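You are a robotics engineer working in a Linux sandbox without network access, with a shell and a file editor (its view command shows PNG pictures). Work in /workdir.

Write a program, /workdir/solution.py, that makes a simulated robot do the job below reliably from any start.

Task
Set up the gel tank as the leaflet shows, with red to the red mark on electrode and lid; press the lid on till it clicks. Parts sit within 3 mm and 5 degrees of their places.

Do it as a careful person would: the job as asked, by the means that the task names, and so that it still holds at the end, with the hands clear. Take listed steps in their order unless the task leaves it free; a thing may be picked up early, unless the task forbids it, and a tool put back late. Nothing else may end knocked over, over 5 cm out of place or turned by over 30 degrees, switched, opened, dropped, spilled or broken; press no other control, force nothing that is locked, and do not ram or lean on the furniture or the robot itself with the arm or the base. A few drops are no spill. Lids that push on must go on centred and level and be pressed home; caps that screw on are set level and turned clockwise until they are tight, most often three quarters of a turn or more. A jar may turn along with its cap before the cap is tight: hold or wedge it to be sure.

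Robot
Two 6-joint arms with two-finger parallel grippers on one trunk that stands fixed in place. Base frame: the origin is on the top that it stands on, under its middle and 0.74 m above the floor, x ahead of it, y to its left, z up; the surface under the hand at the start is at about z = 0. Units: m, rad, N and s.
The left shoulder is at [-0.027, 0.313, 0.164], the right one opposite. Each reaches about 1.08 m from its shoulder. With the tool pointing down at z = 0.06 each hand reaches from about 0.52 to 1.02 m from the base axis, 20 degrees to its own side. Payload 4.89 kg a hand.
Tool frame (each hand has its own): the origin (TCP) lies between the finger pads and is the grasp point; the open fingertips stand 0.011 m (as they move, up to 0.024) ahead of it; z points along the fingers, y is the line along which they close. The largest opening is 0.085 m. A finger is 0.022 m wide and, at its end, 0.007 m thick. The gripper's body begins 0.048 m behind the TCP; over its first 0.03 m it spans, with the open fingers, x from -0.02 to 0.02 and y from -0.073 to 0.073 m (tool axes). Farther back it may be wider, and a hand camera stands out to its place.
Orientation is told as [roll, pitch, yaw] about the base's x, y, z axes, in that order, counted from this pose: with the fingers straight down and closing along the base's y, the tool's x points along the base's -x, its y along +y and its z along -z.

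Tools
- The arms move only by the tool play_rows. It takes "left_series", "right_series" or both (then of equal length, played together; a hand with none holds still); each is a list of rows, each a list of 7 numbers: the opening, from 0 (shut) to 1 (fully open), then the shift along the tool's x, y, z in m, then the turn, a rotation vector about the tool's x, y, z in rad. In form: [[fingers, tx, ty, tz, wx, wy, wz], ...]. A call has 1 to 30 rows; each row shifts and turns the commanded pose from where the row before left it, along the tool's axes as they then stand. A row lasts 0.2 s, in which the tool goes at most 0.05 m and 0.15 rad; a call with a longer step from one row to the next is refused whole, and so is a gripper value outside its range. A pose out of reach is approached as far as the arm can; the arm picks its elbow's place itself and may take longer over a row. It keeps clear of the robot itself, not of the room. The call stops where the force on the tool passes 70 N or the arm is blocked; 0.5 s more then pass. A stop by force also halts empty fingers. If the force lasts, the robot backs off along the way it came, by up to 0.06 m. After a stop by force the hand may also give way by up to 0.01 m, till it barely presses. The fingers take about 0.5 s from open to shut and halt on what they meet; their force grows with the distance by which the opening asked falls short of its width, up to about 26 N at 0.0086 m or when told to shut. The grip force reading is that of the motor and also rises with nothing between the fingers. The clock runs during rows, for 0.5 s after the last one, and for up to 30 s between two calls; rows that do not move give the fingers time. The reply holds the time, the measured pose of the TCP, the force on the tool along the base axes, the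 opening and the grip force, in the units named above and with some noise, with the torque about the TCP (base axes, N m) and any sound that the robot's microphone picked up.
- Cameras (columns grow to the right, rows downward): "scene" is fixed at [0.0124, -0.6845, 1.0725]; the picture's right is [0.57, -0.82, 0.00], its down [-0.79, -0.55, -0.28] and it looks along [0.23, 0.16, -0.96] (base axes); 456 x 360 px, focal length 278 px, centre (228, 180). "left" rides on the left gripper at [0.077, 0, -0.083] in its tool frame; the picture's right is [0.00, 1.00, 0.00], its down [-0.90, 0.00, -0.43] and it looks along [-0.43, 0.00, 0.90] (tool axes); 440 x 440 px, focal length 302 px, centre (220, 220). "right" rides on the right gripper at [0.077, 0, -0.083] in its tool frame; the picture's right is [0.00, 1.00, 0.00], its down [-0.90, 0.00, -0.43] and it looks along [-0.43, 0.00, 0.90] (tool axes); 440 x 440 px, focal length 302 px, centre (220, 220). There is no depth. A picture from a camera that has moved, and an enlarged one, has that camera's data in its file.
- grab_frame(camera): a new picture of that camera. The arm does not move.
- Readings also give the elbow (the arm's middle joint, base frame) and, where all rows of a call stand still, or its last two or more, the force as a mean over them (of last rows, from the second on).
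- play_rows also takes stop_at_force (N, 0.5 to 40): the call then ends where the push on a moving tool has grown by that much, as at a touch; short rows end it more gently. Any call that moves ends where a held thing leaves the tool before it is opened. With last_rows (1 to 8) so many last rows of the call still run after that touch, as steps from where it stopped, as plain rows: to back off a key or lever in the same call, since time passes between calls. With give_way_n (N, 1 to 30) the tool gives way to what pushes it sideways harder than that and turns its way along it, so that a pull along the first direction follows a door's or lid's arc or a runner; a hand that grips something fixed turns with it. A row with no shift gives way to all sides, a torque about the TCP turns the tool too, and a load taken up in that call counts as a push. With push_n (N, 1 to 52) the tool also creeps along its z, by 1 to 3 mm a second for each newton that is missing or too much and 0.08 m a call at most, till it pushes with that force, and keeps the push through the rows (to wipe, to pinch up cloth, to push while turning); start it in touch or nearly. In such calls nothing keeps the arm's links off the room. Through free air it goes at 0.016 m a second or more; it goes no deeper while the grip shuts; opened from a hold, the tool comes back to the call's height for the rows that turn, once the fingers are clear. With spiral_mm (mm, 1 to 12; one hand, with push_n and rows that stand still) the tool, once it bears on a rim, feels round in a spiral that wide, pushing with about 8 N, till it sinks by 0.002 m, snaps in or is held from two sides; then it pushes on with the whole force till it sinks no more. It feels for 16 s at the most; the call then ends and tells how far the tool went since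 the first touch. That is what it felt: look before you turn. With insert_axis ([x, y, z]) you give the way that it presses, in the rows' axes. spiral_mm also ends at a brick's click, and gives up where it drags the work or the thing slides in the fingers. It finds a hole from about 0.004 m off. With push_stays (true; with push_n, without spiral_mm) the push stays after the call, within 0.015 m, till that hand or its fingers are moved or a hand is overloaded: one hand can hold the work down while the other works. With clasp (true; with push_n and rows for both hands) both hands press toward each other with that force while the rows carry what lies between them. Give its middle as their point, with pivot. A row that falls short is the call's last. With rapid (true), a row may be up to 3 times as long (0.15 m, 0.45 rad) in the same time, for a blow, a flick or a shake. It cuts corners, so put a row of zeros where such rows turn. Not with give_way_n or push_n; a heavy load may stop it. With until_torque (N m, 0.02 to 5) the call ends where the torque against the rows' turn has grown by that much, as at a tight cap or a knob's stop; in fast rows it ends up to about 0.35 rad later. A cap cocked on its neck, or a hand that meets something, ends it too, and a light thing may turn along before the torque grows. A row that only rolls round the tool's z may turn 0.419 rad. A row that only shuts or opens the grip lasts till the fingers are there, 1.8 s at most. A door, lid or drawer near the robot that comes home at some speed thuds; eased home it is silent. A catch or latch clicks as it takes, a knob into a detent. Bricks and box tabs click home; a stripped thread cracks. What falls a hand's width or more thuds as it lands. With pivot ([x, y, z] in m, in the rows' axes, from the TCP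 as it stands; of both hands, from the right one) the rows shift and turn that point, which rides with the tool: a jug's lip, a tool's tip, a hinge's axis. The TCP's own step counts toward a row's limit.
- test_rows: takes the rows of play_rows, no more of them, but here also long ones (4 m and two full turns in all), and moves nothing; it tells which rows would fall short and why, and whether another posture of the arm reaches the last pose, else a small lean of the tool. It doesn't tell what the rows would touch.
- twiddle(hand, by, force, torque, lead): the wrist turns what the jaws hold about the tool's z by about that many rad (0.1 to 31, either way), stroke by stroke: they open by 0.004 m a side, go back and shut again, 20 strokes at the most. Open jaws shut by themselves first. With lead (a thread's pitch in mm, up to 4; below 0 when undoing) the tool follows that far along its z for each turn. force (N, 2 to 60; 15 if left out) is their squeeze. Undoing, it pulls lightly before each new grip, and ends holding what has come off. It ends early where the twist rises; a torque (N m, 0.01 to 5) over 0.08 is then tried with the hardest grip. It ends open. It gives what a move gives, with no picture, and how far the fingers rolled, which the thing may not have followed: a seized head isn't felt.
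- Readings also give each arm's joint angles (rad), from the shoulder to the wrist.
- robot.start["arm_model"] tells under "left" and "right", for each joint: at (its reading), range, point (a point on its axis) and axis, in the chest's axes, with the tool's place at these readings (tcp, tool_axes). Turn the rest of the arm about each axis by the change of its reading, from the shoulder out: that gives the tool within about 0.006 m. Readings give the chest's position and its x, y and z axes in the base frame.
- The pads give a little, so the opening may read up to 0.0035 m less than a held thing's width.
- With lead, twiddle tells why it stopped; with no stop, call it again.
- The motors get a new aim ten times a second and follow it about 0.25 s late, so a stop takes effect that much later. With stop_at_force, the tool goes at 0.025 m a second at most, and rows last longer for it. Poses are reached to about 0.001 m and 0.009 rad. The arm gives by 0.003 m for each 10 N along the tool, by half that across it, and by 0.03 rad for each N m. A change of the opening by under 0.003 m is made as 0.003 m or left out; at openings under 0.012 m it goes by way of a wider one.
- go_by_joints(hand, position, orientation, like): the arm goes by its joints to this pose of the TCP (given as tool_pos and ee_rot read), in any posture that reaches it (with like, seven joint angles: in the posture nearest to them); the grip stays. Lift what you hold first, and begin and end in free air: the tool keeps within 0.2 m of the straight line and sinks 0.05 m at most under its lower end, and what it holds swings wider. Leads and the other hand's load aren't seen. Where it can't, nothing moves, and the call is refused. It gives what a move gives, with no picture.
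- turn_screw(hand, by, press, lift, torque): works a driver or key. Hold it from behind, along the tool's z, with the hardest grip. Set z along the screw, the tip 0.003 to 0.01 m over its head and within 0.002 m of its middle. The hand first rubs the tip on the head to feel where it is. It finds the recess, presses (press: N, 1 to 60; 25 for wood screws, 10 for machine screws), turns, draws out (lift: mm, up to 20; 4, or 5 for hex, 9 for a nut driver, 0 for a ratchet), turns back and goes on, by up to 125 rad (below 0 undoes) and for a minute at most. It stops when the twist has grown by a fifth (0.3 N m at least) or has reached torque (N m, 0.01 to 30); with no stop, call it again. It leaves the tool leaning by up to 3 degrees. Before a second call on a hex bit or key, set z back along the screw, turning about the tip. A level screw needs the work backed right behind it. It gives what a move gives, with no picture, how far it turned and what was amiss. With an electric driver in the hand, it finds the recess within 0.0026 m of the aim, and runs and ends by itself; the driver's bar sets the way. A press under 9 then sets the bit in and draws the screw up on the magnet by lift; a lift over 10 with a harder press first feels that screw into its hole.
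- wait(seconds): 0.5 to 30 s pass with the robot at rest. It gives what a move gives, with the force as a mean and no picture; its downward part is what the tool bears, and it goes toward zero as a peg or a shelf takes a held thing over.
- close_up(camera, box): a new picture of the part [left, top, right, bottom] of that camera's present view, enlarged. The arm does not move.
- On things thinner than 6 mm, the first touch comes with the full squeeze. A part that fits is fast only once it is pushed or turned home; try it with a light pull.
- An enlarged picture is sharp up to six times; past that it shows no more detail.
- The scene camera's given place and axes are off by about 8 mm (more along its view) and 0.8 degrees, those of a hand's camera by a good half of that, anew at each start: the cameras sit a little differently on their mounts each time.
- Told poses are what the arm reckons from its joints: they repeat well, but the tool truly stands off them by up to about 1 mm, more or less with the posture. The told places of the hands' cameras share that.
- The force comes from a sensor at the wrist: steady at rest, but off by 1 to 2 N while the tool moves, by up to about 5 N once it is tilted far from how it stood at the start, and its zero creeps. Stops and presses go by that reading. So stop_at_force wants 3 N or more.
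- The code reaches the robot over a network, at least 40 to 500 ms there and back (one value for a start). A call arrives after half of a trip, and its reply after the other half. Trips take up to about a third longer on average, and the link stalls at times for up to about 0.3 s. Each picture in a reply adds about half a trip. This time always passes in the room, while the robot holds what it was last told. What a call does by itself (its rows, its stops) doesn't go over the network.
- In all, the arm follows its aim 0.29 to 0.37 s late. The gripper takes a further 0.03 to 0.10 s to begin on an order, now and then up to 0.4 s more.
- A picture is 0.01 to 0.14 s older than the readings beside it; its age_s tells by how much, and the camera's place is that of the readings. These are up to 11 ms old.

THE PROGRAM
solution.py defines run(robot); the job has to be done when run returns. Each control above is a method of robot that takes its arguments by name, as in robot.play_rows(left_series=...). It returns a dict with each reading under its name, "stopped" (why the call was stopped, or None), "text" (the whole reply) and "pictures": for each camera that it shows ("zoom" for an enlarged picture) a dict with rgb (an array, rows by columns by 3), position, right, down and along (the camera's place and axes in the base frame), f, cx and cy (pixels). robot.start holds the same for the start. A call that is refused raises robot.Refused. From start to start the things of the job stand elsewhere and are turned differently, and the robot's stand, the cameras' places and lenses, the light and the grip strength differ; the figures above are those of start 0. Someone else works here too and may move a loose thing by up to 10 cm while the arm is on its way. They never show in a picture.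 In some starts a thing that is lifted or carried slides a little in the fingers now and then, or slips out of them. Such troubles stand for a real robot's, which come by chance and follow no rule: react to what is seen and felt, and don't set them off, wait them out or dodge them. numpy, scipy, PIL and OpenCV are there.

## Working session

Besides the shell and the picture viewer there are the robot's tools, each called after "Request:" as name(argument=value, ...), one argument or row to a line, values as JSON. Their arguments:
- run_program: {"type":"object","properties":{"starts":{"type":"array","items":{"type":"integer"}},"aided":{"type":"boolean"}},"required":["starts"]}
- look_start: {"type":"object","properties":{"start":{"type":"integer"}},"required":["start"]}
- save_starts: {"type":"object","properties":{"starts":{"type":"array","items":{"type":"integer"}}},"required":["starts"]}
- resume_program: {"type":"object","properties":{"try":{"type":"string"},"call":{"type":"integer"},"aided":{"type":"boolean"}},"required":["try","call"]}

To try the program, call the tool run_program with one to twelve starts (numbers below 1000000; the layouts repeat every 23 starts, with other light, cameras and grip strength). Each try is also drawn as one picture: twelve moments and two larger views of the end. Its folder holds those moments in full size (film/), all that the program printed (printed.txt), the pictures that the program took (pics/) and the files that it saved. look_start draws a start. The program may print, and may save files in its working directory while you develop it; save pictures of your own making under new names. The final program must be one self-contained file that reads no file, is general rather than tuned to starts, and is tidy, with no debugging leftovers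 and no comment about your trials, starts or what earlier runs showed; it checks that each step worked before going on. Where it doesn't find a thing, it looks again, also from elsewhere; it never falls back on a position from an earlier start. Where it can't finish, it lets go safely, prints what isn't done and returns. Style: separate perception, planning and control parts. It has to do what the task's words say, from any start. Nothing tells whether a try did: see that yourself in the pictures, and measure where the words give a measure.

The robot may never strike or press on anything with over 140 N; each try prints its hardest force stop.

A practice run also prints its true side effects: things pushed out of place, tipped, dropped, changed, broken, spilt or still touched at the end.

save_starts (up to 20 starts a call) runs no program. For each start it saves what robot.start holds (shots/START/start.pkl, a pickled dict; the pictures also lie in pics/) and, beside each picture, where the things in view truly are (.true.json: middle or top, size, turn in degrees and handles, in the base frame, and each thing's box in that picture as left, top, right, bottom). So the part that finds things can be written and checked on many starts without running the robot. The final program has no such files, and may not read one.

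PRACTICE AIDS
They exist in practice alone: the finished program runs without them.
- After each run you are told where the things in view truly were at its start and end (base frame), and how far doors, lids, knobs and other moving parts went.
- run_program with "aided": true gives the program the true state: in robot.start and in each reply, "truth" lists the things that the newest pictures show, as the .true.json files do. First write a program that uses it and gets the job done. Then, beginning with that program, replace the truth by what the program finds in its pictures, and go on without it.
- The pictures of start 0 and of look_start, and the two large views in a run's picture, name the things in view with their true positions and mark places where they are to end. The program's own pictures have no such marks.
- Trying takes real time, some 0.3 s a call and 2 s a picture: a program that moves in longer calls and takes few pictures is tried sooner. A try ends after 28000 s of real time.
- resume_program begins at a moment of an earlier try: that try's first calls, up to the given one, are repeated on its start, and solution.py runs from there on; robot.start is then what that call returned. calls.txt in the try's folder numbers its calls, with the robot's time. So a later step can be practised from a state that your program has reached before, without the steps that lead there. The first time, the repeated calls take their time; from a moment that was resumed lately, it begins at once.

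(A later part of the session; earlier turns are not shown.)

View /workdir/dev/m.png

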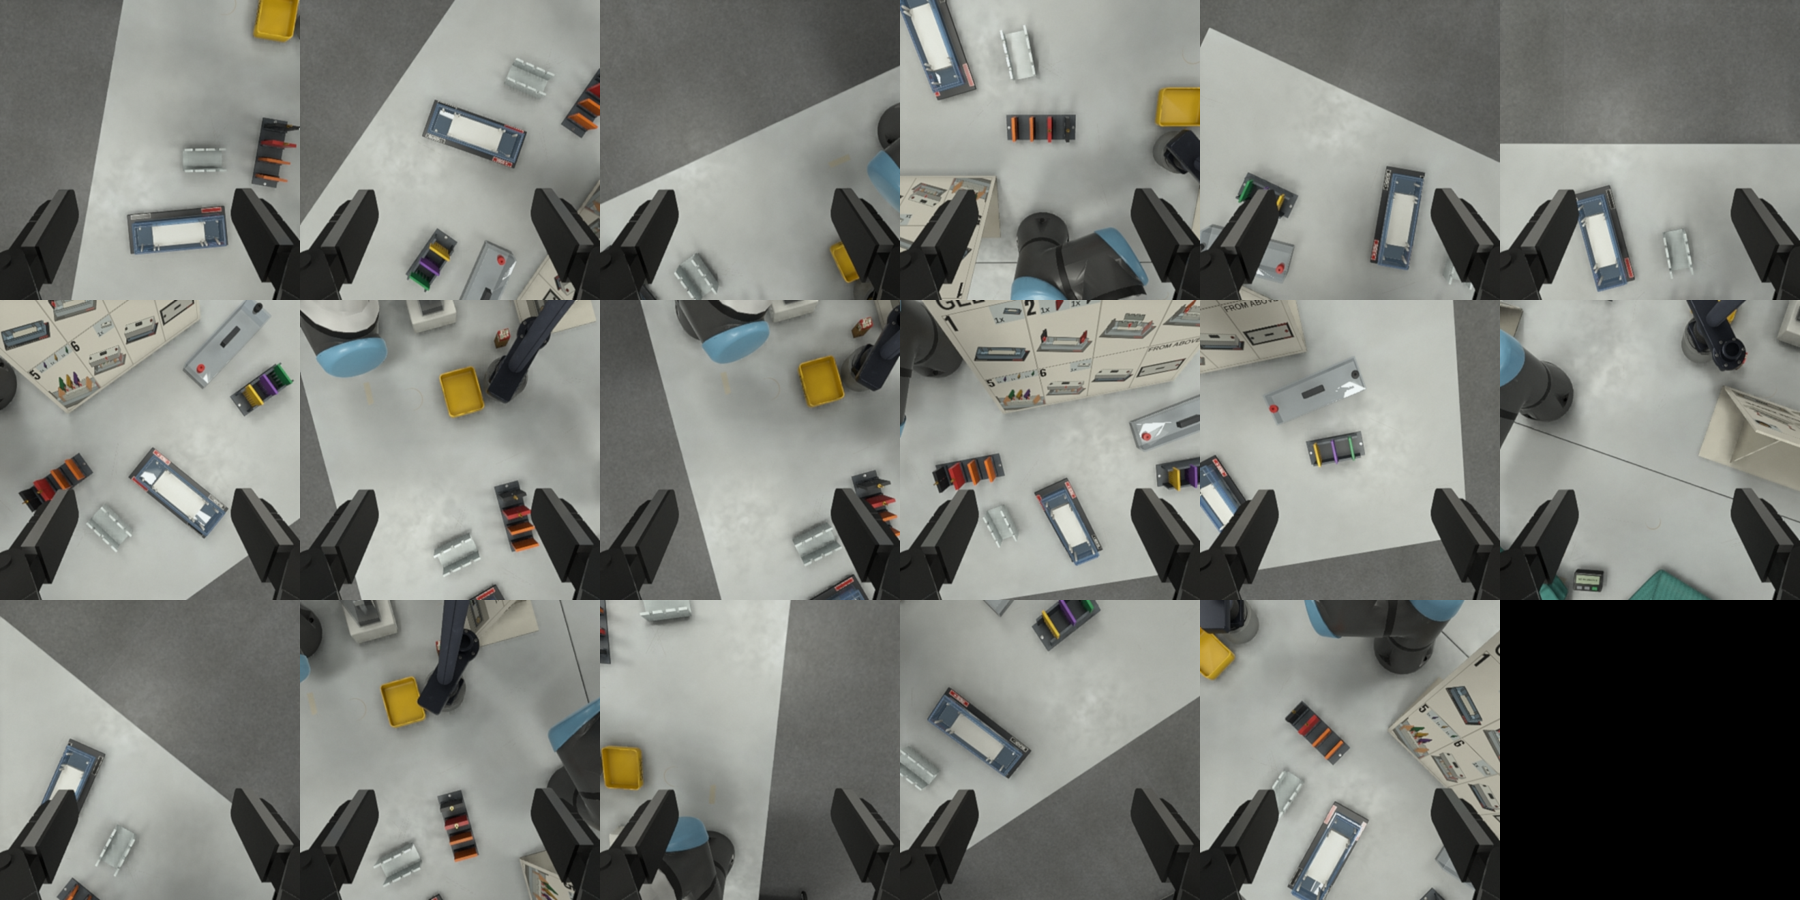

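```bash
cd /workdir && cat src/20_parts.py
```

```text
# ---------------------------------------------------------------------------
# The things of the job, measured in mm. Each has its origin under its middle
# and z up; the tank's and the lid's x points to the red end, a plate's x
# through its faces.
# ---------------------------------------------------------------------------

CHANNELS = (None, "any", "light", "dark", "warm", "red", "orange", "yellow", "green", "blue", "purple")
SIDES = (-1, 1)


def span(extent):
    """A range as (low, high); a single number n stands for -n..n."""
    return (-extent, extent) if np.isscalar(extent) else tuple(sorted(extent))


def block(x, y, z):
    """A box as its middle and its half sizes, in m."""
    spans = np.array([span(x), span(y), span(z)]) * MM
    return np.array([spans.mean(axis=1), (spans[:, 1] - spans[:, 0]) / 2])


def corners(box):
    return box[0] + box[1] * np.array(list(itertools.product(SIDES, repeat=3)))


def rectangle(u, v):
    (u0, u1), (v0, v1) = span(u), span(v)
    return [(u0, v0), (u1, v0), (u1, v1), (u0, v1)]


def circle(u, radius):
    return [(u + radius * np.cos(a), radius * np.sin(a)) for a in np.arange(16) * np.pi / 8]


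def prism(outline, extent, rim="any", crease="any", axis=2, step=3.0, foot=True, rounding=0.0):
    """Points on the edges of an anticlockwise outline drawn out along an axis.

    Each row holds a point, the normals of the two faces that meet there, the channels
    in which the edge shows with one and with both faces in view, and its radius.
    """
    outline, (low, high), rows = np.array(outline, float), span(extent), []
    sides = np.roll(outline, -1, axis=0) - outline
    normals = np.c_[unit(sides[:, ::-1] * (1, -1)), np.zeros(len(sides))]

    def add(start, end, first, second):
        count = max(int(round(np.linalg.norm(end - start) / step)), 1 if len(outline) > 4 else 3)
        for t in (np.arange(count) + 0.5) / count:
            rows.append([(start + t * (end - start)) * MM, first, second])

    for i, (point, side) in enumerate(zip(outline, sides)):
        for level, facing in ((high, 1), (low, -1))[:1 + foot]:
            add(np.r_[point, level], np.r_[point + side, level], normals[i], (0, 0, facing))
        if high > low and np.cross(normals[i - 1], normals[i])[2] > 0:
            add(np.r_[point, low], np.r_[point, high], normals[i - 1], normals[i])
    rows = np.roll(np.array(rows), axis + 1, axis=2).reshape(-1, 9)
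    return np.c_[rows, np.tile((CHANNELS.index(rim), CHANNELS.index(crease), rounding * MM), (len(rows), 1))]


def rim_probes(channel, x, y, z, margin, count):
    """Probes across the outline of a rectangle: (channel, point inside, point outside)."""
    long = [(channel, (u, s * (y - margin), z), (u, s * (y + margin), z))
            for s in SIDES for u in np.linspace(-x + 2 * margin, x - 2 * margin, count)]
    return long + [(channel, (s * (x - margin), v, z), (s * (x + margin), v, z))
                   for s in SIDES for v in (-y / 2, y / 2)]


@dataclass(frozen=True, eq=False)
class Pinch:
    """A piece of a part that the fingers can close on, along one of the part's axes."""
    piece: np.ndarray
    axis: int
    opening: float
    penalty: float = 0.0

    @property
    def width(self):
        return 2 * self.piece[1, self.axis]


@dataclass(frozen=True, eq=False)
class Shape:
    solids: list                # boxes that make up the thing
    edges: np.ndarray           # rows of prism()
    probes: list = ()           # contrasts that tell it from above, see rim_probes()
    enough: float = 0.0         # the probes' least sum where the thing stands
    sure: float = 0.55          # least share of its edges that pictures must bear out
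    paints: list = ()           # (box, channel, weight) for telling it in any attitude
    pinches: list = ()
    rests: list = ()            # attitudes in which it may be put down on the bench
    twins: list = ()            # turns about its middle that leave it looking the same
    falls: list = ()            # other attitudes that a first look may take for the same
    hides: bool = True          # whether its solids are true enough to tell what it hides
    clear: bool = False         # whether the tank shows through it

    @cached_property
    def hull(self):
        return np.vstack([corners(box) for box in self.solids])

    @cached_property
    def bounds(self):
        return block(*(np.c_[self.hull.min(axis=0), self.hull.max(axis=0)] / MM))

    @property
    def small(self):
        return self.bounds[1].max() < 0.04

    def alike(self, pose):
        """The frames that stand for the same placing as this one."""
        middle = frame(self.bounds[0])
        return [pose] + [pose @ middle @ twin @ inverse(middle) for twin in self.twins]


UPRIGHT, HALF_TURN = np.eye(4), turned(2, np.pi)
LYING = [turned(1, s * np.pi / 2) for s in SIDES]


def rolled(angle, height):
    """A turn about a line along x at a height."""
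    return frame((0, 0, height * MM)) @ turned(0, angle) @ frame((0, 0, -height * MM))


def tank_shape():
    solids = [block(125, 50, (0, 10)), block(106, 32, (10, 14)), block(63.5, 28.5, (14, 26))]
    base = prism(rectangle(125, 50), (1, 10), "dark", None, step=5, rounding=1.5)
    edges = [base[np.abs(np.abs(base[:, 0]) - 90 * MM) > 27 * MM],     # not beside the labels
             prism(rectangle(111.2, 37.1), (40, 40), "blue", None, step=5, foot=False),
             prism(rectangle(63.5, 28.5), (26, 26), "light", "light", step=5, foot=False)]
    probes = rim_probes("dark", 125, 50, 10, 7, 4)
    for s in SIDES:
        solids += [block(106, (s * 28.5, s * 32), (10, 48)), block((s * 102.5, s * 106), 32, (10, 48)),
                   block(111, (s * 32, s * 37), (35, 40)), block((s * 106, s * 111), 37, (35, 40))]
        solids += [block((t * x - 1.75, t * x + 1.75), (s * 24, s * 28.5), (14, 46))
                   for t in SIDES for x in (52.3, 62.3, 92)]
        probes += [("red", (x, s * 43, 10), (-x, s * 43, 10)) for x in (75, 90, 105)]
        probes += [("light", (s * 45, y, 26), (s * 85, y, 14)) for y in (-12, 12)]
        probes += [("blue", (s * 85, y, 14), (s * 30, y, 26)) for y in (-12, 12)]
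    labels = [(block((67, 113), (s * 40, s * 47), (10, 10.5)), "red", 1) for s in SIDES]
    return Shape(solids, np.vstack(edges), probes, 12, paints=labels + [(block(125, 50, (0, 10)), "black", 1)])


def rack_shape(length, solids, slots, colours):
    probes = rim_probes("dark", length, 31, 4, 7, 3)
    probes += [(colour, (x, s * y, 45), (x, s * 60, 4))
               for colour in colours for x in slots for s in SIDES for y in (8, 20)]
    solids = [block(length, 31, (0, 4))] + solids
    return Shape(solids, prism(rectangle(length, 31), (0, 4), "dark", None, step=4), probes, 17,
                 paints=[(box, "black", 1) for box in solids], twins=[HALF_TURN])


def plate_pinches(thickness, z, opening):
    body = block(thickness / 2, 28, z)
    return [Pinch(body, 0, opening), Pinch(body, 1, 0.070, 0.02)]


def electrode_shape(channel):
    body, pin = block(4, 28, (0, 52)), block(2.3, 2.3, (52, 67))
    edges = [prism(rectangle(4, 28), (0, 52), channel if channel == "red" else "any"),
             prism(circle(0, 3.8), (52, 53.5), "yellow", None),
             prism(circle(0, 2), (54, 65.5), "yellow", None, step=2, foot=False)]
    return Shape([body, pin], np.vstack(edges), paints=[(body, channel, 1), (pin, "yellow", 6)],
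                 pinches=plate_pinches(8, (0, 52), 0.026) + [Pinch(body, 2, 0.085, 0.04)],
                 rests=[UPRIGHT] + LYING, twins=[HALF_TURN])


def gate_shape():
    body = block(3, 28, (0, 42))
    return Shape([body], prism(rectangle(3, 28), (0, 42), "orange"), paints=[(body, "orange", 1)],
                 pinches=plate_pinches(6, (0, 42), 0.022) + [Pinch(body, 2, 0.056, 0.04)],
                 rests=[UPRIGHT] + LYING, twins=[turned(axis, np.pi) for axis in range(3)])


def comb_shape(channel):
    spine, teeth = block(2.5, 28, (22.5, 44)), block(1, 22.5, (0, 22.5))
    return Shape([spine, teeth], prism(rectangle(2.5, 28), (22.5, 44), channel),
                 paints=[(spine, channel, 1), (teeth, channel, 0.5)],
                 pinches=plate_pinches(5, (22.5, 44), 0.019) + [Pinch(block(1, 22.5, (0, 44)), 2, 0.058, 0.05)],
                 rests=LYING, twins=[HALF_TURN])


def carrier_shape():
    notches = [(x + dx, z) for x in (28, 0, -28)
               for dx, z in ((5, 36), (2.8, 33), (2.8, 28.5), (-2.8, 28.5), (-2.8, 33), (-5, 36))]
    wall = [(z, x) for x, z in [(-50, 0), (50, 0), (50, 36)] + notches + [(-50, 36)]][::-1]
    floor = block(50, 28, (0, 4))
    solids, edges, probes = [floor], [prism(rectangle(50, 23), (0, 4))], []
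    pinches = [Pinch(block(50, 28, (0, 36)), 1, 0.074), Pinch(block(50, 19, (0, 4)), 2, 0.022, 0.04)]
    for s in SIDES:
        y = (s * 23, s * 28)
        solids += [block(50, y, (0, 28.5))]
        solids += [block((t * a, t * b), y, (28.5, 36)) for t in SIDES for a, b in ((4, 24), (32, 50))]
        edges += [prism(wall, y, axis=1)]
        probes += [("light", (t * x, s * 25.5, 36), (t * x, s * beside, 36))
                   for t in SIDES for x in (10, 18, 38, 46) for beside in (18, 33)]
        probes += [("light", (x + dx, s * 25.5, 36), (x, s * 25.5, 36))
                   for x in (-28, 0, 28, -55, 55) for dx in (-11, 11) if abs(x + dx) < 50]
        pinches += [Pinch(block(50, y, (4, 36)), 1, 0.024, 0.015)]
    falls = [rolled(np.pi, 18)] + [frame((0, y * MM, 10 * MM)) @ rolled(s * np.pi / 2, 18)
                                   for s in SIDES for y in (-9, 9)]
    edges = np.vstack(edges)
    seams = np.hypot(np.abs(edges[:, 1]) - 23 * MM, edges[:, 2]) < 0.1 * MM
    return Shape(solids, edges[~seams], probes, 30, pinches=pinches, rests=[UPRIGHT] + LYING,
                 twins=[HALF_TURN], falls=falls)


def lid_shape():
    handle = block(25, 7, (46, 64))
    sockets = [block((s * 91, s * 105), 7, (46, 56)) for s in SIDES]
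    edges = [prism(rectangle(111, 37), (0, 46), step=8),
             prism(rectangle(24.8, 7), (46, 64), "dark", None, step=2.5, rounding=1.8),
             prism(circle(-98, 8.8), (46, 56), "dark", None),
             prism(circle(98, 8.8), (46, 56), "red", None)]
    probes = [("warm", outside, inside) for _, inside, outside in rim_probes(None, 111, 37, 46, 12, 3)]
    probes += [("dark", (x, 0, 64), (x, s * 22, 46)) for s in SIDES for x in (-18, 0, 18)]
    probes += [("dark", (s * 18, 0, 64), (s * x, 0, 46)) for s in SIDES for x in (45, 70)]
    probes += [(channel, (x, 0, 54), (x + dx, s * dy, 46)) for channel, x in (("dark", -98), ("red", 98))
               for s in SIDES for dx, dy in ((0, 22), (-0.2 * x, 18), (-0.3 * x, 5))]
    return Shape([block(111, 37, (0, 46)), handle] + sockets, np.vstack(edges), probes, 20, 0.45,
                 paints=[(handle, "black", 1), (sockets[0], "black", 1), (sockets[1], "red", 2)],
                 pinches=[Pinch(handle, 1, 0.040), Pinch(handle, 0, 0.070, 0.012)],
                 rests=[UPRIGHT], falls=[rolled(a, 53) for a in np.radians(np.arange(-120, 121, 15))], clear=True)


# A leaflet's origin is the middle of its lower front edge; its face leans back along y.
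LEAFLET_WIDTH, LEAFLET_SIDE = 420, [(0, 0), (193, 0), (152, 265)]


def leaflet_shape():
    x, slope = LEAFLET_WIDTH / 2, np.r_[0, LEAFLET_SIDE[2]]
    probes = [("warm", np.r_[u, 0, 0] + 0.05 * slope, (u, -18, 0)) for u in np.linspace(20 - x, x - 20, 10)]
    probes += [("warm", np.r_[s * (x - 14), 0, 0] + t * slope, np.r_[s * (x + 18), 0, 0] + t * slope)
               for s in SIDES for t in (0.05, 0.2, 0.35, 0.5, 0.7, 0.9)]
    edges = prism(LEAFLET_SIDE, x, "warm", "warm", axis=0, step=8)
    on_face = np.abs(edges[:, 1:3] @ unit(slope[:0:-1] * (1, -1))) < MM
    steps = [block(x, (t * slope[1], 193 - 41 * t), (t * slope[2], (t + 0.1) * slope[2])) for t in np.arange(10) / 10]
    return Shape(steps, edges[on_face], probes, 12, 0.35, hides=False)


PLATE_SLOTS, COMB_SLOTS = (-63, -21, 21, 63), (-42, 0, 42)
SHAPES = {
    "leaflet": leaflet_shape(),
    "tank": tank_shape(),
    "plate rack": rack_shape(
        87, [block((x + s * 4.3, x + s * 8.3), 28, (4, 16)) for x in PLATE_SLOTS for s in SIDES],
        PLATE_SLOTS, ("red", "orange")),
    "comb rack": rack_shape(
        72, [block(59, (s * 23, s * 28), (4, 28.5)) for s in SIDES]
        + [block((s * a, s * b), (t * 23, t * 28), (28.5, 36))
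           for s in SIDES for t in SIDES for a, b in ((4, 38), (46, 59))],
        COMB_SLOTS, ("yellow", "purple", "green")),
    "red electrode": electrode_shape("red"),
    "black electrode": electrode_shape("black"),
    "carrier": carrier_shape(),
    "first gate": gate_shape(),
    "second gate": gate_shape(),
    "purple comb": comb_shape("purple"),
    "yellow comb": comb_shape("yellow"),
    "green comb": comb_shape("green"),
    "lid": lid_shape(),
}

# Each rack's slots, the height at which parts stand in them, and the parts that it keeps.
RACKS = {
    "plate rack": (PLATE_SLOTS, 4, ("red electrode", "first gate", "second gate", "black electrode")),
    "comb rack": (COMB_SLOTS, 6, ("purple comb", "yellow comb", "green comb")),
}

# The leaflet's steps in their order: the parts of each, and their seats (x, z) in the tank.
STEPS = [
    {"red electrode": (98, 14), "black electrode": (-98, 14)},
    {"carrier": (0, 26)},
    {"first gate": (57.3, 26), "second gate": (-57.3, 26)},
    {"purple comb": (28, 32), "yellow comb": (0, 32), "green comb": (-28, 32)},
    {"lid": (0, 40)},
]
SEATS = {thing: seat for step in STEPS for thing, seat in step.items()}


def seat_of(thing, tank):
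    x, z = SEATS[thing]
    return tank @ frame((x * MM, 0.0, z * MM))


def finger_reach(gap):
    """How far the fingertips stand ahead of the TCP at an opening."""
    return 0.0243 - 0.0133 * ((gap - 0.015) / 0.070) ** 2
```

```bash
cd /workdir && cat runs/023_start1008/pics/024_left.json; echo; cat dev/wrap.py; cat dev/logs.py; cat src/45_planner.py
```

```text
{"position": [0.5056, 0.3167, 0.5376], "right": [0.9856, 0.1688, -0.0015], "down": [0.1688, -0.9856, -0.0049], "along": [-0.0024, 0.0045, -1.0], "f": 301.6, "cx": 220.0, "cy": 220.0, "age_s": 0.043}


# ======================= development wrapper (not part of the final program) =======================
import pickle, sys, time, traceback
np.set_printoptions(precision=1, suppress=True, linewidth=200)
_N = {'gel tank': 'tank', 'gel carrier': 'carrier', 'black electrode plate': 'black electrode',
      'red electrode plate': 'red electrode', 'purple well comb': 'purple comb', 'yellow well comb': 'yellow comb',
      'green well comb': 'green comb', 'safety lid': 'lid', 'gel tank leaflet': 'leaflet', 'casting gate': 'gate'}
_D = dict(log=[], truth=[], job=None, out=None, depth=0, t0=time.process_time(), dropped=set(), calls=0)


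def _say(*a):
    j = _D['job']
    _D['out'].write('%6.1f ' % (j.hand.readings['clock'] if j else 0) + ' ' * _D['depth'] + ' '.join(str(x) for x in a) + '\n')
    _D['out'].flush()


def _err(thing, pose):
    mid = carry(pose, SHAPES[thing].bounds[0])
    c = [t for t in _D['truth'] if _N.get(t['name'], '?') in thing and 'rack' not in thing]
    if not c: return ''
    t = min(c, key=lambda t: np.linalg.norm(t['centre'] - mid))
    return 'err %s yaw %.1f/%s tilt %.1f/%s' % ((mid - t['centre']) * 1e3, np.degrees(yaw_of(pose)), t['yaw'],
                                               np.degrees(np.arccos(np.clip(pose[2, 2], -1, 1))), t['tilt'])


class _Spy:
    def __init__(self, robot): self._r = robot

    def __getattr__(self, k):
        v = getattr(self._r, k)
        if not callable(v) or k == 'Refused': return v

        def call(**kw):
            o = v(**kw); _D['calls'] += 1
            if k in ('grab_frame', 'close_up'): _D['truth'] = o.get('truth', [])
            if o.get('stopped') or o.get('heard') or 'out of reach' in o.get('text', ''):
                h = _D['job'].hand.name
                _say('  #%d' % _D['calls'], k, 'STOP' if o.get('stopped') else '', str(o.get('stopped'))[:110] if o.get('stopped') else 'OUT OF REACH' if not o.get('heard') else '',
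                     o.get('heard') or '', 'F', np.array(o[h + '_ft_force']), 'gap', o[h + '_finger_gap'])
            return o
        return call


def _trace(cls, name, show=lambda a, r: ''):
    f = getattr(cls, name)

    def g(self, *a, **k):
        _say('>', name, *[x for x in a if isinstance(x, str)], '#%d' % _D['calls']); _D['depth'] += 1
        try:
            r = f(self, *a, **k)
            s = show(a, r)
            if s: _say('=', s)
            return r
        except (Setback, Stuck) as e:
            if not hasattr(e, 'told'): _say('!!', type(e).__name__, e); e.told = 1
            raise
        finally:
            _D['depth'] -= 1
    setattr(cls, name, g)


def _move(a, r):
    m, direct = r; j = _D['job']; sh = SHAPES[a[0]]
    return 'direct %s pinch %d merit %.3f drop %s tilt %.0f/%.0f tip %s' % (
        direct, sh.pinches.index(m.pinch), m.merit, m.drop, np.degrees(np.arccos(-(j.places[a[0]] @ m.grasp)[2, 2].clip(-1, 1))),
        np.degrees(np.arccos(-(m.goal @ m.grasp)[2, 2].clip(-1, 1))), carry(m.grasp, (0, 0, finger_reach(m.pinch.width))) * 1e3)


for _n in ('survey', 'shift', 'take', 'insert', 'set_down', 'put_back', 'search_for', 'inspect', 'press', 'withdraw', 'feel_for_floor', 'check_from_above', 'check_tank'):
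    if hasattr(Job, _n): _trace(Job, _n)
_trace(Job, 'plan', _move)
_trace(Job, 'lower', lambda a, r: 'height %.1f' % (r * 1e3))
_trace(Job, 'check_closely', lambda a, r: str(r))
_trace(Job, 'calibrate', lambda a, r: '%s mount %s %s %s' % (r, _D['job'].scene.eye.mount[:3, 3] * 1e3, turn_vector(_D['job'].scene.eye.mount[:3, :3]) * 1e3, _err('tank', _D['job'].places['tank'])))
_trace(Scene, 'hunt', lambda a, r: str(r))
_blocker = Planner.blocker


def _b(self, thing):
    r = _blocker(self, thing)
    if r: _say('BLOCKER of', thing, r)
    return r


Planner.blocker = _b
_accept, _in_hand, _picture, _travel, _sits, _fill = Scene.accept, Scene.in_hand, Job.picture, Job.travel, Scene.sits, Scene.fill_rack


def _a(self, thing, s, *a):
    old = self.places.get(thing); r = _accept(self, thing, s, *a)
    _say('accept' if r else 'REJECT', thing, '%.2f/%d' % (s.support, s.count),
         'moved %.1fmm %.1fdeg' % tuple(np.array(apart(old, s.pose)) * (1e3, 57.3)) if old is not None else 'at %s' % (s.pose[:3, 3] * 1e3), _err(thing, s.pose))
    return r


def _i(self, thing, pinch, guess, pictures):
    s = _in_hand(self, thing, pinch, guess, pictures); d = inverse(guess) @ s.pose; m = SHAPES[thing].bounds[0]
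    _say('in hand', thing, '%.2f/%d' % (s.support, s.count), 'shift', (carry(d, m) - m) * 1e3, np.degrees(turn_vector(d[:3, :3])), _err(thing, s.pose))
    return s


def _p(self, points=None, **k):
    p = _picture(self, points, **k); f = sys._getframe(1); tags = []
    while f and len(tags) < 6:
        if f.f_code.co_name not in ('g', '<genexpr>', 'look_round', 'do', 'run'): tags.append(f.f_code.co_name)
        f = f.f_back
    _D['log'].append(dict(tag='<'.join(tags[:3]), jpg=cv2.imencode('.png', p.rgb)[1], focal=p.focal, centre=p.centre, told=p.told, tool=p.tool, gap=p.gap, body=p.body, load=p.load,
                          truth=_D['truth'], places=dict(self.places), seated=list(self.scene.seated), clock=self.hand.readings['clock'], call=_D['calls'],
                          hold=self.hold and (self.hold.thing, self.hold.part), mount=p.eye.mount, whites=list(p.eye.whites), slack=p.eye.slack))
    _say('pic', len(_D['log']) - 1, tags[0])
    return p


def _t(self, goal):
    if self.hold and ('tank ' + self.hold.thing) in FORCED and 'tank' not in _D['dropped']:
        _D['dropped'].add('tank'); rs = np.random.default_rng(int(abs(self.focus[0]) * 1e6)); a = rs.uniform(0, 6.3)
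        _say('FORCED WRONG TANK'); self.scene.note('tank', frame((.08 * np.cos(a), .08 * np.sin(a), 0)) @ self.places['tank'] @ turned(2, rs.normal(0, .2)))
    if self.hold and self.hold.thing in FORCED and self.hold.thing not in _D['dropped']:
        _D['dropped'].add(self.hold.thing); path = self.planner.path(goal, self.load)
        rs = np.random.default_rng(int(abs(self.focus[0]) * 1e6) + len(_D['dropped']))
        k = int(len(path) * rs.uniform(0, 1))
        _say('FORCED DROP', self.hold.thing, k, 'of', len(path), path[k][:3, 3] * 1e3)
        frames = [self.hand.aim]
        for tool in path[:k + 1]: frames += between(frames[-1], tool, 0.048, 0.145)
        if len(frames) > 3: self.hand.play(frames[1:-2])
        self.hand.opening = self.hold.pinch.width + 0.015; self.hand.play(frames[-2:] + frames[-1:] * 2)
        self.hand.set_opening(0.0); self.guard(None)
    r = _travel(self, goal)
    if not r: _say('NO TRAVEL to', goal[:3, 3] * 1e3, 'from', self.hand.pose[:3, 3] * 1e3)
    return r


def _s(self, thing):
    r = _sits(self, thing); m = SHAPES[thing].bounds[0]; seat = seat_of(thing, self.places['tank'])
    _say('sits' if r else 'NOT SEATED', thing, (carry(inverse(seat) @ self.places[thing], m) - m) * 1e3)
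    return r


def _f(self, rack, pictures):
    old = self.places[rack]; r = _fill(self, rack, pictures)
    _say('fill', rack, r, (self.places[rack] - old)[:3, 3] * 1e3, [(k[:5], round(fit(k, self.places[k], pictures, flat(.001, .01), self.besides(k)).support, 2), _err(k, self.places[k])[:22]) for k in RACKS[rack][2] if r])
    return r


Scene.accept, Scene.in_hand, Job.picture, Job.travel, Scene.sits, Scene.fill_rack = _a, _i, _p, _t, _s, _f
_init = Job.__init__


def _new(self, robot):
    _init(self, robot); _D['job'] = self


Job.__init__ = _new
_run = run


def run(robot):
    _D['out'] = open('trace.txt', 'w')
    FORCED[:] = CHOOSE(np.random.default_rng(int(abs(robot.start['pictures']['scene']['position'][0]) * 1e6)))
    try:
        _run(_Spy(robot))
        T = _D['truth']; tank = [t for t in T if t['name'] == 'gel tank']
        if tank:
            base = flat_frame(*tank[0]['centre'][:2], np.radians(tank[0]['yaw']))
            _say('END', [(_N.get(t['name']), (carry(inverse(base), t['centre']) * 1e3).round().tolist(), (t['yaw'] - tank[0]['yaw'] + 90) % 180 - 90, t['tilt']) for t in T if 'leaflet' not in t['name']])
    except Exception:
        _say(traceback.format_exc()); print(traceback.format_exc()[-600:])
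    finally:
        _say('cpu %.0f calls %d pics %d' % (time.process_time() - _D['t0'], _D['calls'], len(_D['log'])))
        pickle.dump(_D['log'], open('log.pkl', 'wb'))


FORCED = []
import pickle,glob,os
def load(run):
    return pickle.load(open(f'/workdir/runs/{run}/log.pkl','rb'))
RUNS=[os.path.basename(os.path.dirname(f)) for f in sorted(glob.glob('/workdir/runs/01[01]_*/log.pkl'),key=lambda s:int(s.split('start')[1].split('/')[0]))]


# ---------------------------------------------------------------------------
# Planning: grasps, paths and viewpoints
# ---------------------------------------------------------------------------

MAST = placed(np.vstack([beads((-0.01, 0, 0.05), (-0.16, 0, 0.80), 0.06, 13),
                         beads((0, -0.02, 0.08), (0, 0.02, 0.08), 0.09, 2),
                         beads((-0.16, 0, 0.85), (-0.08, 0, 1.0), 0.12, 3)]), np.eye(4))
FULL_OPENING = 0.085
UNSEEN_HEIGHT = 0.29    # nothing on the bench is taller
UNSEEN_SWING = 0.42     # rad; swung farther out, the low end of the upper arm comes over the bench
TRAVEL_HEIGHT = 0.09    # the hand and its load keep over this where they can
ROOMY = 0.035           # more clearance than this earns nothing
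TIGHT = 0.005           # less clearance than this rules a pose out
LINK_ROOM = 0.012       # what the arm's links keep from the leaflet on top of that
FINGER_ROOM = 0.0018    # what the fingers keep from the things beside a part
STANDOFF = 0.05         # the hand comes to a part, and leaves it, along its fingers from this far
LIFT = 0.05
BEST_MERIT = 0.073


@cache
def load_beads(shape):
    """Spheres that fill a part, in its own frame."""
    middle, half = shape.bounds
    radius = np.clip(half.min(), 0.008, 0.014)
    inner = np.maximum(half - 0.8 * radius, 0)
    grid = np.array(list(itertools.product(*(np.linspace(-h, h, int(np.ceil(h / 0.013)) + 1) for h in inner))))
    filled = gap_to_boxes((middle + grid[:, None], 0.0), np.eye(4), shape.solids) < 0.8 * radius
    return np.c_[middle + grid, np.full(len(grid), radius)][filled]


def backed_off(tool, distance=STANDOFF):
    return tool @ frame((0.0, 0.0, -distance))


def touching(points, pose, boxes):
    """Indices of the points that have no finger's room from boxes given in a frame."""
    local, found = carry(inverse(pose), points).T.copy(), []
    for middle, half in boxes:
        near = np.arange(len(points))
        for axis in (1, 0, 2):
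            near = near[np.abs(local[axis, near] - middle[axis]) < half[axis] + FINGER_ROOM]
        outside = np.maximum(np.abs(local[:, near].T - middle) - half, 0)
        found.append(near[np.linalg.norm(outside, axis=1) < FINGER_ROOM])
    return np.concatenate(found) if found else []


@dataclass
class Grasps:
    """All ways of closing the fingers on one piece of a part."""
    frames: np.ndarray      # the tool in the part's frame
    families: np.ndarray    # alike but for their depth
    firmness: np.ndarray    # 0 to 1, by the area that the pads bear on
    levers: np.ndarray      # from the middle of that area to the part's middle


def fingertip_places(pinch, axes):
    """Families of places, from the piece's middle, for fingertips that are turned like the axes."""
    half, (across, _, along) = pinch.piece[1], axes.T
    extent, thin = np.abs(along) @ half, half.argmin()
    for side in np.arange(-40, 41, 5) * MM:
        yield side * across + np.arange(-extent, extent + 0.01, 1.5 * MM)[:, None] * along
    if thin != pinch.axis and abs(along[thin]) > 0.45:
        # A plate that lies on its face leaves room only for the fingertips' lower corners.
        down, long = np.eye(3)[thin] * np.sign(along[thin]), 3 - thin - pinch.axis
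        corner = 11 * MM * across * np.sign(np.round(across @ down, 6))
        for place in np.arange(-half[long] + 1.5 * MM, half[long], 2 * MM):
            yield [(half[thin] - MM) * down + place * np.eye(3)[long] - corner]


@cache
def grasps_on(shape, pinch):
    middle, half = pinch.piece
    closing, found = np.eye(3)[pinch.axis], []
    pad = np.array(list(itertools.product(np.arange(-10.5, 11), [0], -np.arange(0.5, 28)))) * MM
    for angle in np.radians(np.arange(0, 360, 7.5)):
        along = rot(pinch.axis, angle) @ np.roll(closing, 1)
        axes = np.c_[np.cross(closing, along), closing, along]
        for tips in map(np.array, fingertip_places(pinch, axes)):
            points, family = tips[:, None] + pad @ axes.T, len(found)
            bearing = (np.abs(points) < half).all(axis=2)
            areas = bearing.sum(axis=1)
            for i in np.flatnonzero((areas >= 13) & ~bearing[:, pad[:, 2] < -0.026].any(axis=1)):
                found.append((frame(middle + tips[i] - finger_reach(pinch.width) * along, axes), family,
                              np.sqrt(min(areas[i] / 420, 1)) - 1e-5 * areas[i],
                              shape.bounds[0] - middle - points[i, bearing[i]].mean(axis=0)))
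    columns = [np.array(column) for column in zip(*found)]
    fingers = np.vstack([finger_beads(pinch.opening), finger_beads(pinch.width, 2.5 * MM)])
    free = gap_to_boxes(placed(fingers, columns[0]), np.eye(4), shape.solids) > FINGER_ROOM
    return Grasps(*(column[free] for column in columns))


@dataclass
class Move:
    """One way to take a part and set it down."""
    pinch: Pinch
    grasp: np.ndarray       # the tool in the part's frame
    goal: np.ndarray        # the part's frame when it has been set down
    merit: float
    drop: float = 0.0       # how far over that the fingers may have to let go


def looking_at(target, distance, axes, camera):
    """The tool frame with these axes whose camera has the target in its picture's middle."""
    camera = frame(axes=axes) @ camera
    return frame(target - distance * camera[:3, 2] - camera[:3, 3], axes)


class Planner:
    """Plans for the working hand among the things whose places are known."""

    def __init__(self, hand, idle, places):
        self.hand, self.idle, self.arm, self.places = hand, idle, hand.arm, places
        self.barred = []        # tool frames that turned out not to work
        self.random = np.random.default_rng(0)
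        self.swings = np.arange(self.arm.low[0], self.arm.high[0], 0.04)
        self.shoulders = self.arm.body(np.outer(self.swings, np.eye(6)[0]), 0.0)["shoulder"]

    def idle_body(self):
        return join(*self.idle.arm.body(self.idle.posture, self.idle.gap).values())

    def clearance(self, q, gap, load=None, close=False):
        """Free space round the arm in each posture; -1 where the joints can't take it.

        The load is given as spheres in the base frame. With close, the fingers and
        the load are not held off the bench and the job's small things, and the upper
< truncated lines 308-391 >
... inward = unit((arm.shoulder - tool[:3, 3]) * (1, 1, 0))
            options = arm.postures([frame(inward * d) @ tool for d in np.arange(0, 0.3, 0.02)])
            return options[np.argmax(arm.slack(options) > 0.05)]

        def routes():
            yield [start, end]
            for height in (0.04, 0.1, 0.2, 0.32):
                for a, b in ((height, 0), (0, height), (height, height)):
                    yield [start, lifted(start, a), lifted(end, b), end]
            for _ in range(250):
                a, b = (lifted(q, self.random.choice((0, 0.03, 0.08, 0.15, 0.25))) for q in (start, end))
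                via = a + (b - a) * self.random.uniform(0.1, 0.9)
                yield [start, a, via + self.random.normal(0, (0.3, 0.3, 0.4, 0.3, 0.1, 0.4)), b, end]

        ends = room(np.array([start, end]))
        if ends[1] < -LINK_ROOM:
            return None
        best, least = None, np.inf
        for count, stops in enumerate(routes()):
            value = cost(stops) if np.isfinite(stops).all() else np.inf
            if value < least:
                best, least = stops, value
            if least < (0.25 if count < 12 else 1.5 + count / 40):
                break
        if best is None:
            return None
        tools, kept = arm.tools(sweep(best)), [self.hand.aim]
        for tool, following in zip(tools[:-1], tools[1:]):
            distance, angle = apart(kept[-1], following)
            if distance > 0.045 or angle > 0.14:
                kept.append(tool)
        return kept[1:] + [goal]

    def headroom(self, thing, goal):
        """How far over a goal the part has to be to pass over all that stands near it."""
        hull = carry(goal, SHAPES[thing].hull)
        tops = [carry(pose, SHAPES[other].hull)[:, 2].max() for other, pose in self.places.items()
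                if other not in (thing, "leaflet")
                and gap_to_boxes((hull[None], 0.0), pose, [SHAPES[other].bounds])[0] < 0.03]
        return max(max(tops, default=0.0) + 0.02 - hull[:, 2].min(), 0.035)

    def fitting(self, thing, pinch, pose):
        """Which grasps on a part at a pose come from above and have room for the fingers, all the way in."""
        tools, hull = pose @ grasps_on(SHAPES[thing], pinch).frames, carry(pose, SHAPES[thing].hull)
        level = min(floor_under(thing, pose, self.places), hull[:, 2].min())
        obstacles = []
        for other, place in self.places.items():
            solids = SHAPES[other].solids
            if other not in (thing, "leaflet") and gap_to_boxes((hull[None], 0.0), place, solids)[0] < 0.16:
                tops = np.array([carry(place, corners(box))[:, 2].max() for box in solids])
                obstacles.append((place, np.array(solids)[tops > level + 0.002], tops.max()))
        free = tools[:, 2, 2] < -0.49
        for gap, back in [(pinch.width, 0.0)] + [(pinch.opening, back) for back in np.arange(0, STANDOFF, 0.007)]:
            fingers = placed(finger_beads(gap), backed_off(tools[free], back))[0]
            able = fingers[..., 2].min(axis=1) > level + 0.6 * MM
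            for place, boxes, top in obstacles:
                rows, columns = np.nonzero((fingers[..., 2] < top + FINGER_ROOM) & able[:, None])
                able[rows[touching(fingers[rows, columns], place, boxes)]] = False
            free[free] = able
        return free

    def room_at(self, thing, pinch, grasps, pose, height):
        """The arm's least clearance while it takes or leaves a part at a pose, for each grasp."""
        tools = pose @ grasps
        rooms = [self.room(tools, pinch.opening, close=True), self.room(backed_off(tools), pinch.opening, close=True)]
        for rise in (0.5 * height, height):
            load = placed(load_beads(SHAPES[thing]), raised(pose, rise))
            rooms.append(self.room(raised(tools, rise), pinch.width, load, close=True) + 0.003)
        for barred in self.barred:
            like = ((np.linalg.norm(tools[:, :3, 3] - barred[:3, 3], axis=1) < 0.012)
                    & (np.einsum("nij,ij->n", tools[:, :3, :3], barred[:3, :3]) > 2.95))
            rooms.append(np.where(like, -1.0, 1.0))
        return np.min(rooms, axis=0)

    def can_grip(self, thing):
        """Whether the hand can close on a part where it is."""
        pose = self.places[thing]
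        for pinch in SHAPES[thing].pinches:
            grasps = grasps_on(SHAPES[thing], pinch).frames[self.fitting(thing, pinch, pose)]
            grasps = grasps[::len(grasps) // 100 + 1]
            if len(grasps) and any((self.room_at(thing, pinch, grasps @ turn, pose, LIFT) > TIGHT).any()
                                   for turn in (UPRIGHT, HALF_TURN)):
                return True
        return False

    def blocker(self, thing):
        """A part that must go before this one can be gripped; None if none must, or that won't help."""
        hull, rest = (carry(self.places[thing], SHAPES[thing].hull)[None], 0.0), dict(self.places)
        near = sorted((other for other in SEATS if other not in (thing, "carrier")),
                      key=lambda other: gap_to_boxes(hull, rest[other], SHAPES[other].solids)[0])
        for other in [None] + near[:4]:
            rest.pop(other, None)
            if Planner(self.hand, self.idle, rest).can_grip(thing):
                return other
        return None

    def best_move(self, thing, pose, goals, memo=None):
        """The best way to bring a part from a pose to one of the goals in one go, or None."""
        shape, best, memo = SHAPES[thing], None, {} if memo is None else memo

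        def fits(pinch, place):
            key = pinch, place.tobytes()
            if key not in memo:
                memo[key] = self.fitting(thing, pinch, place)
            return memo[key]

        for pinch, goal in itertools.product(shape.pinches, goals):
            if best and best.merit > BEST_MERIT - pinch.penalty:
                continue
            options = grasps_on(shape, pinch)
            merits = 0.02 * options.firmness - pinch.penalty
            for place in (pose, goal):
                tilt = np.arccos(np.clip(-options.frames[:, :3, 2] @ place[2, :3], -1, 1))
                merits = merits - 0.012 * tilt - 0.12 * np.linalg.norm(options.levers @ place[:2, :3].T, axis=1)
            order = np.argsort(-merits)
            order = order[(fits(pinch, pose) & fits(pinch, goal))[order]]
            order = order[np.sort(np.unique(options.families[order], return_index=True)[1])][:90]
            if not len(order):
                continue
            grasps = np.concatenate([options.frames[order], options.frames[order] @ HALF_TURN])
            merits, room = np.tile(merits[order], 2), self.room_at(thing, pinch, grasps, pose, LIFT)
            able = room > TIGHT
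            if able.any():
                there = self.room_at(thing, pinch, grasps[able], goal, self.headroom(thing, goal))
                room[able] = np.minimum(room[able], there)
            first, second = self.arm.postures(pose @ grasps), self.arm.postures(goal @ grasps)
            merits += (np.minimum(room, ROOMY)
                       + 0.06 * np.minimum(np.minimum(self.arm.slack(first), self.arm.slack(second)), 0.3)
                       - 0.0006 * np.abs(first - second).max(axis=1)
                       - 0.0003 * np.abs(first - self.hand.posture).max(axis=1))
            i = np.argmax(np.where(room > TIGHT, merits, -np.inf))
            if room[i] > TIGHT and (best is None or merits[i] > best.merit):
                best = Move(pinch, grasps[i], goal, merits[i])
        return best

    def move_to_seat(self, thing, pose, memo=None):
        """The best move into the part's seat; it lets go a little over it if it must."""
        seats = SHAPES[thing].alike(seat_of(thing, self.places["tank"]))
        for drop in (0.0, 0.004, 0.008):
            move = self.best_move(thing, pose, [raised(seat, drop) for seat in seats], memo)
            if move:
                return Move(move.pinch, move.grasp, raised(move.goal, -drop), move.merit - 2 * drop, drop)
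        return None

    def stopovers(self, thing, near, bare):
        """Poses in which a part can be put down on the bare bench, the nearer ones first."""
        shape, found = SHAPES[thing], []
        rim = np.array([(x, y, 0) for x in np.linspace(-1, 1, 9) for y in np.linspace(-1, 1, 5)])
        for _ in range(1500):
            spin = turned(2, self.random.uniform(-np.pi, np.pi))
            attitude = spin @ shape.rests[self.random.integers(len(shape.rests))]
            hull = carry(attitude, shape.hull)
            spot = near[:2] + self.random.normal(0, self.random.choice((0.03, 0.12, 0.25)), 2)
            pose = frame((*spot - hull[:, :2].mean(axis=0), self.places["tank"][2, 3] - hull[:, 2].min())) @ attitude
            heading = turned(2, np.arctan2(-attitude[0, 1], attitude[1, 1]))
            half = np.ptp(carry(inverse(heading), hull), axis=0) / 2 + 0.025
            footprint = (*spot, 0.0) + carry(heading, rim * half)
            if 0.27 < np.linalg.norm(spot - self.arm.shoulder[:2]) < 0.8 and bare(footprint).all() and all(
                    gap_to_boxes((footprint[None], 0.0), place, [SHAPES[other].bounds])[0] > 0.005
                    for other, place in self.places.items() if other != thing):
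                found.append(pose)
        return sorted(found[:60], key=lambda pose: np.linalg.norm(pose[:2, 3] - near[:2]))

    def move_to_stopover(self, thing, pose, home, bare):
        """The best move to the part's first place, or one on the bench, from which its seat is well reached."""
        best, least, memo = None, -np.inf, {}
        spheres = placed(load_beads(SHAPES[thing]), home)
        vacant = all(gap_to_boxes(spheres, self.places[other], SHAPES[other].solids)[0] > 0 for other in SEATS)
        for count, stop in enumerate([home] * vacant + self.stopovers(thing, pose[:3, 3], bare)):
            first = self.best_move(thing, pose, SHAPES[thing].alike(stop), memo)
            if first and first.merit > least:
                second = self.move_to_seat(thing, first.goal, memo)
                merit = min(first.merit, second.merit) if second else first.merit - 1
                merit -= 0.03 * apart(pose, stop)[0]
                if merit > least:
                    best, least = first, merit
            if least > 0.045 - 0.001 * count:
                break
        return best

    def sight(self, tools, points):
        """Which points the hand's camera sees from each tool frame, with the fingers open."""
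        tools = np.reshape(tools, (-1, 4, 4))
        cameras = tools @ self.hand.camera
        rays = points[None] - cameras[:, None, :3, 3]
        local = rays @ cameras[:, :3, :3]
        u, v = (local[..., i] / np.maximum(local[..., 2], 1e-3) for i in (0, 1))
        seen = (np.maximum(np.abs(u), np.abs(v)) < 0.92 * self.hand.field) & (
            (v < 0.1) | (np.abs(u) < np.minimum(0.28, 0.55 - 0.7 * v)))
        body = self.arm.body(self.arm.postures(tools), FULL_OPENING)
        length, rays = np.linalg.norm(rays, axis=-1), unit(rays)
        for centres, radii in (body["foot"], body["shoulder"], body["upper"], self.idle_body(), MAST):
            towards = centres - cameras[:, None, :3, 3]
            along = rays @ towards.transpose(0, 2, 1)
            near = (towards ** 2).sum(-1)[:, None] - along ** 2 < radii ** 2
            seen &= ~(near & (along > 0) & (along < length[..., None])).any(axis=2)
        if "leaflet" in self.places:
            for t in np.linspace(0.3, 0.95, 8):
                spots = cameras[:, None, :3, 3] + rays * (length * t)[..., None]
                gaps = gap_to_leaflet((spots.reshape(-1, 1, 3), 0.0), self.places["leaflet"])
                seen &= gaps.reshape(seen.shape) > 0.003
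        return seen

    def viewpoints(self, points, distance, axes, taken=(), load=None):
        """Tool frames that show the points, best if turned like the axes and away from views taken."""
        target, heading = points.mean(axis=0), yaw_of(axes @ DOWN)
        like = looking_at(target, distance, axes, self.hand.camera)
        tools = np.array([like] + [
            looking_at(target, distance * far, rot(2, heading + yaw) @ rot(1, pitch) @ rot(0, roll) @ DOWN,
                       self.hand.camera)
            for yaw, pitch, roll, far in itertools.product(
                np.radians(np.arange(0, 360, 30)), (0.45, 0.2, 0.0, -0.2), (0.0, 0.3, -0.3), (1.0, 1.35))])
        room = self.room(tools, self.hand.opening, None if load is None else placed(load, tools))
        able = (room > 2 * TIGHT) & (gap_to_bench(placed(hand_beads(FULL_OPENING), tools)) > TRAVEL_HEIGHT)
        tools, room = tools[able], room[able]
        if not len(tools):
            return []
        cost = (np.array([0.1 * angle + 0.5 * far for far, angle in (apart(like, tool) for tool in tools)])
                + 1.5 * (1 - self.sight(tools, points).mean(axis=1))
                + 8 * (ROOMY - np.minimum(room, ROOMY))
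                + 0.5 * (0.25 - np.minimum(self.arm.slack(self.arm.postures(tools)), 0.25)))
        rays = unit((tools @ self.hand.camera)[:, :3, 3] - target)
        for spot in taken:
            cost += 1.2 * np.maximum(0.6 - np.linalg.norm(rays - unit(spot - target), axis=1), 0)
        return list(tools[np.argsort(cost)[:6]])

    def overview(self, tools, cells):
        """How well, from 0 to 1, each tool frame's camera shows the cells from above."""
        cameras = (np.reshape(tools, (-1, 4, 4)) @ self.hand.camera)[:, :3, 3]
        steep = unit(cameras[:, None] - cells[None])[..., 2]
        return self.sight(tools, cells) * np.clip((steep - 0.72) / 0.12, 0, 1)

    def lookouts(self, cells, weights, taken):
        """High tool frames, first those that show most of the weighted cells that were not seen from those taken."""
        arm = self.arm
        for tool in taken:
            weights = weights * (1 - 0.85 * self.overview(tool, cells)[0])
        tools = np.array([
            frame(arm.shoulder * (1, 1, 0) + rot(2, heading) @ (reach, arm.side * OFFSET, 0.43),
                  rot(2, heading + spin) @ rot(1, pitch) @ DOWN)
            for heading, reach, spin, pitch in itertools.product(
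                np.radians(np.arange(-125, 126, 25)), (0.30, 0.45, 0.60, 0.70), (0.0, 1.4, -1.4, 2.8, -2.8),
                (0.45, 0.2))])
        room = self.room(tools, FULL_OPENING)
        tools, room = tools[room > 2 * TIGHT], room[room > 2 * TIGHT]
        if not len(tools):
            return []
        cameras = (tools @ self.hand.camera)[:, :3, 3]
        gain = self.overview(tools, cells) @ weights * np.minimum(room / ROOMY, 1)
        gain /= 1 + 0.06 * np.abs(arm.postures(tools) - self.hand.posture).max(axis=1)
        for tool in taken:
            gain *= np.clip(np.linalg.norm(cameras - (tool @ self.hand.camera)[:3, 3], axis=1) / 0.12, 0.1, 1)
        return list(tools[np.argsort(-gain)[:6]])
```

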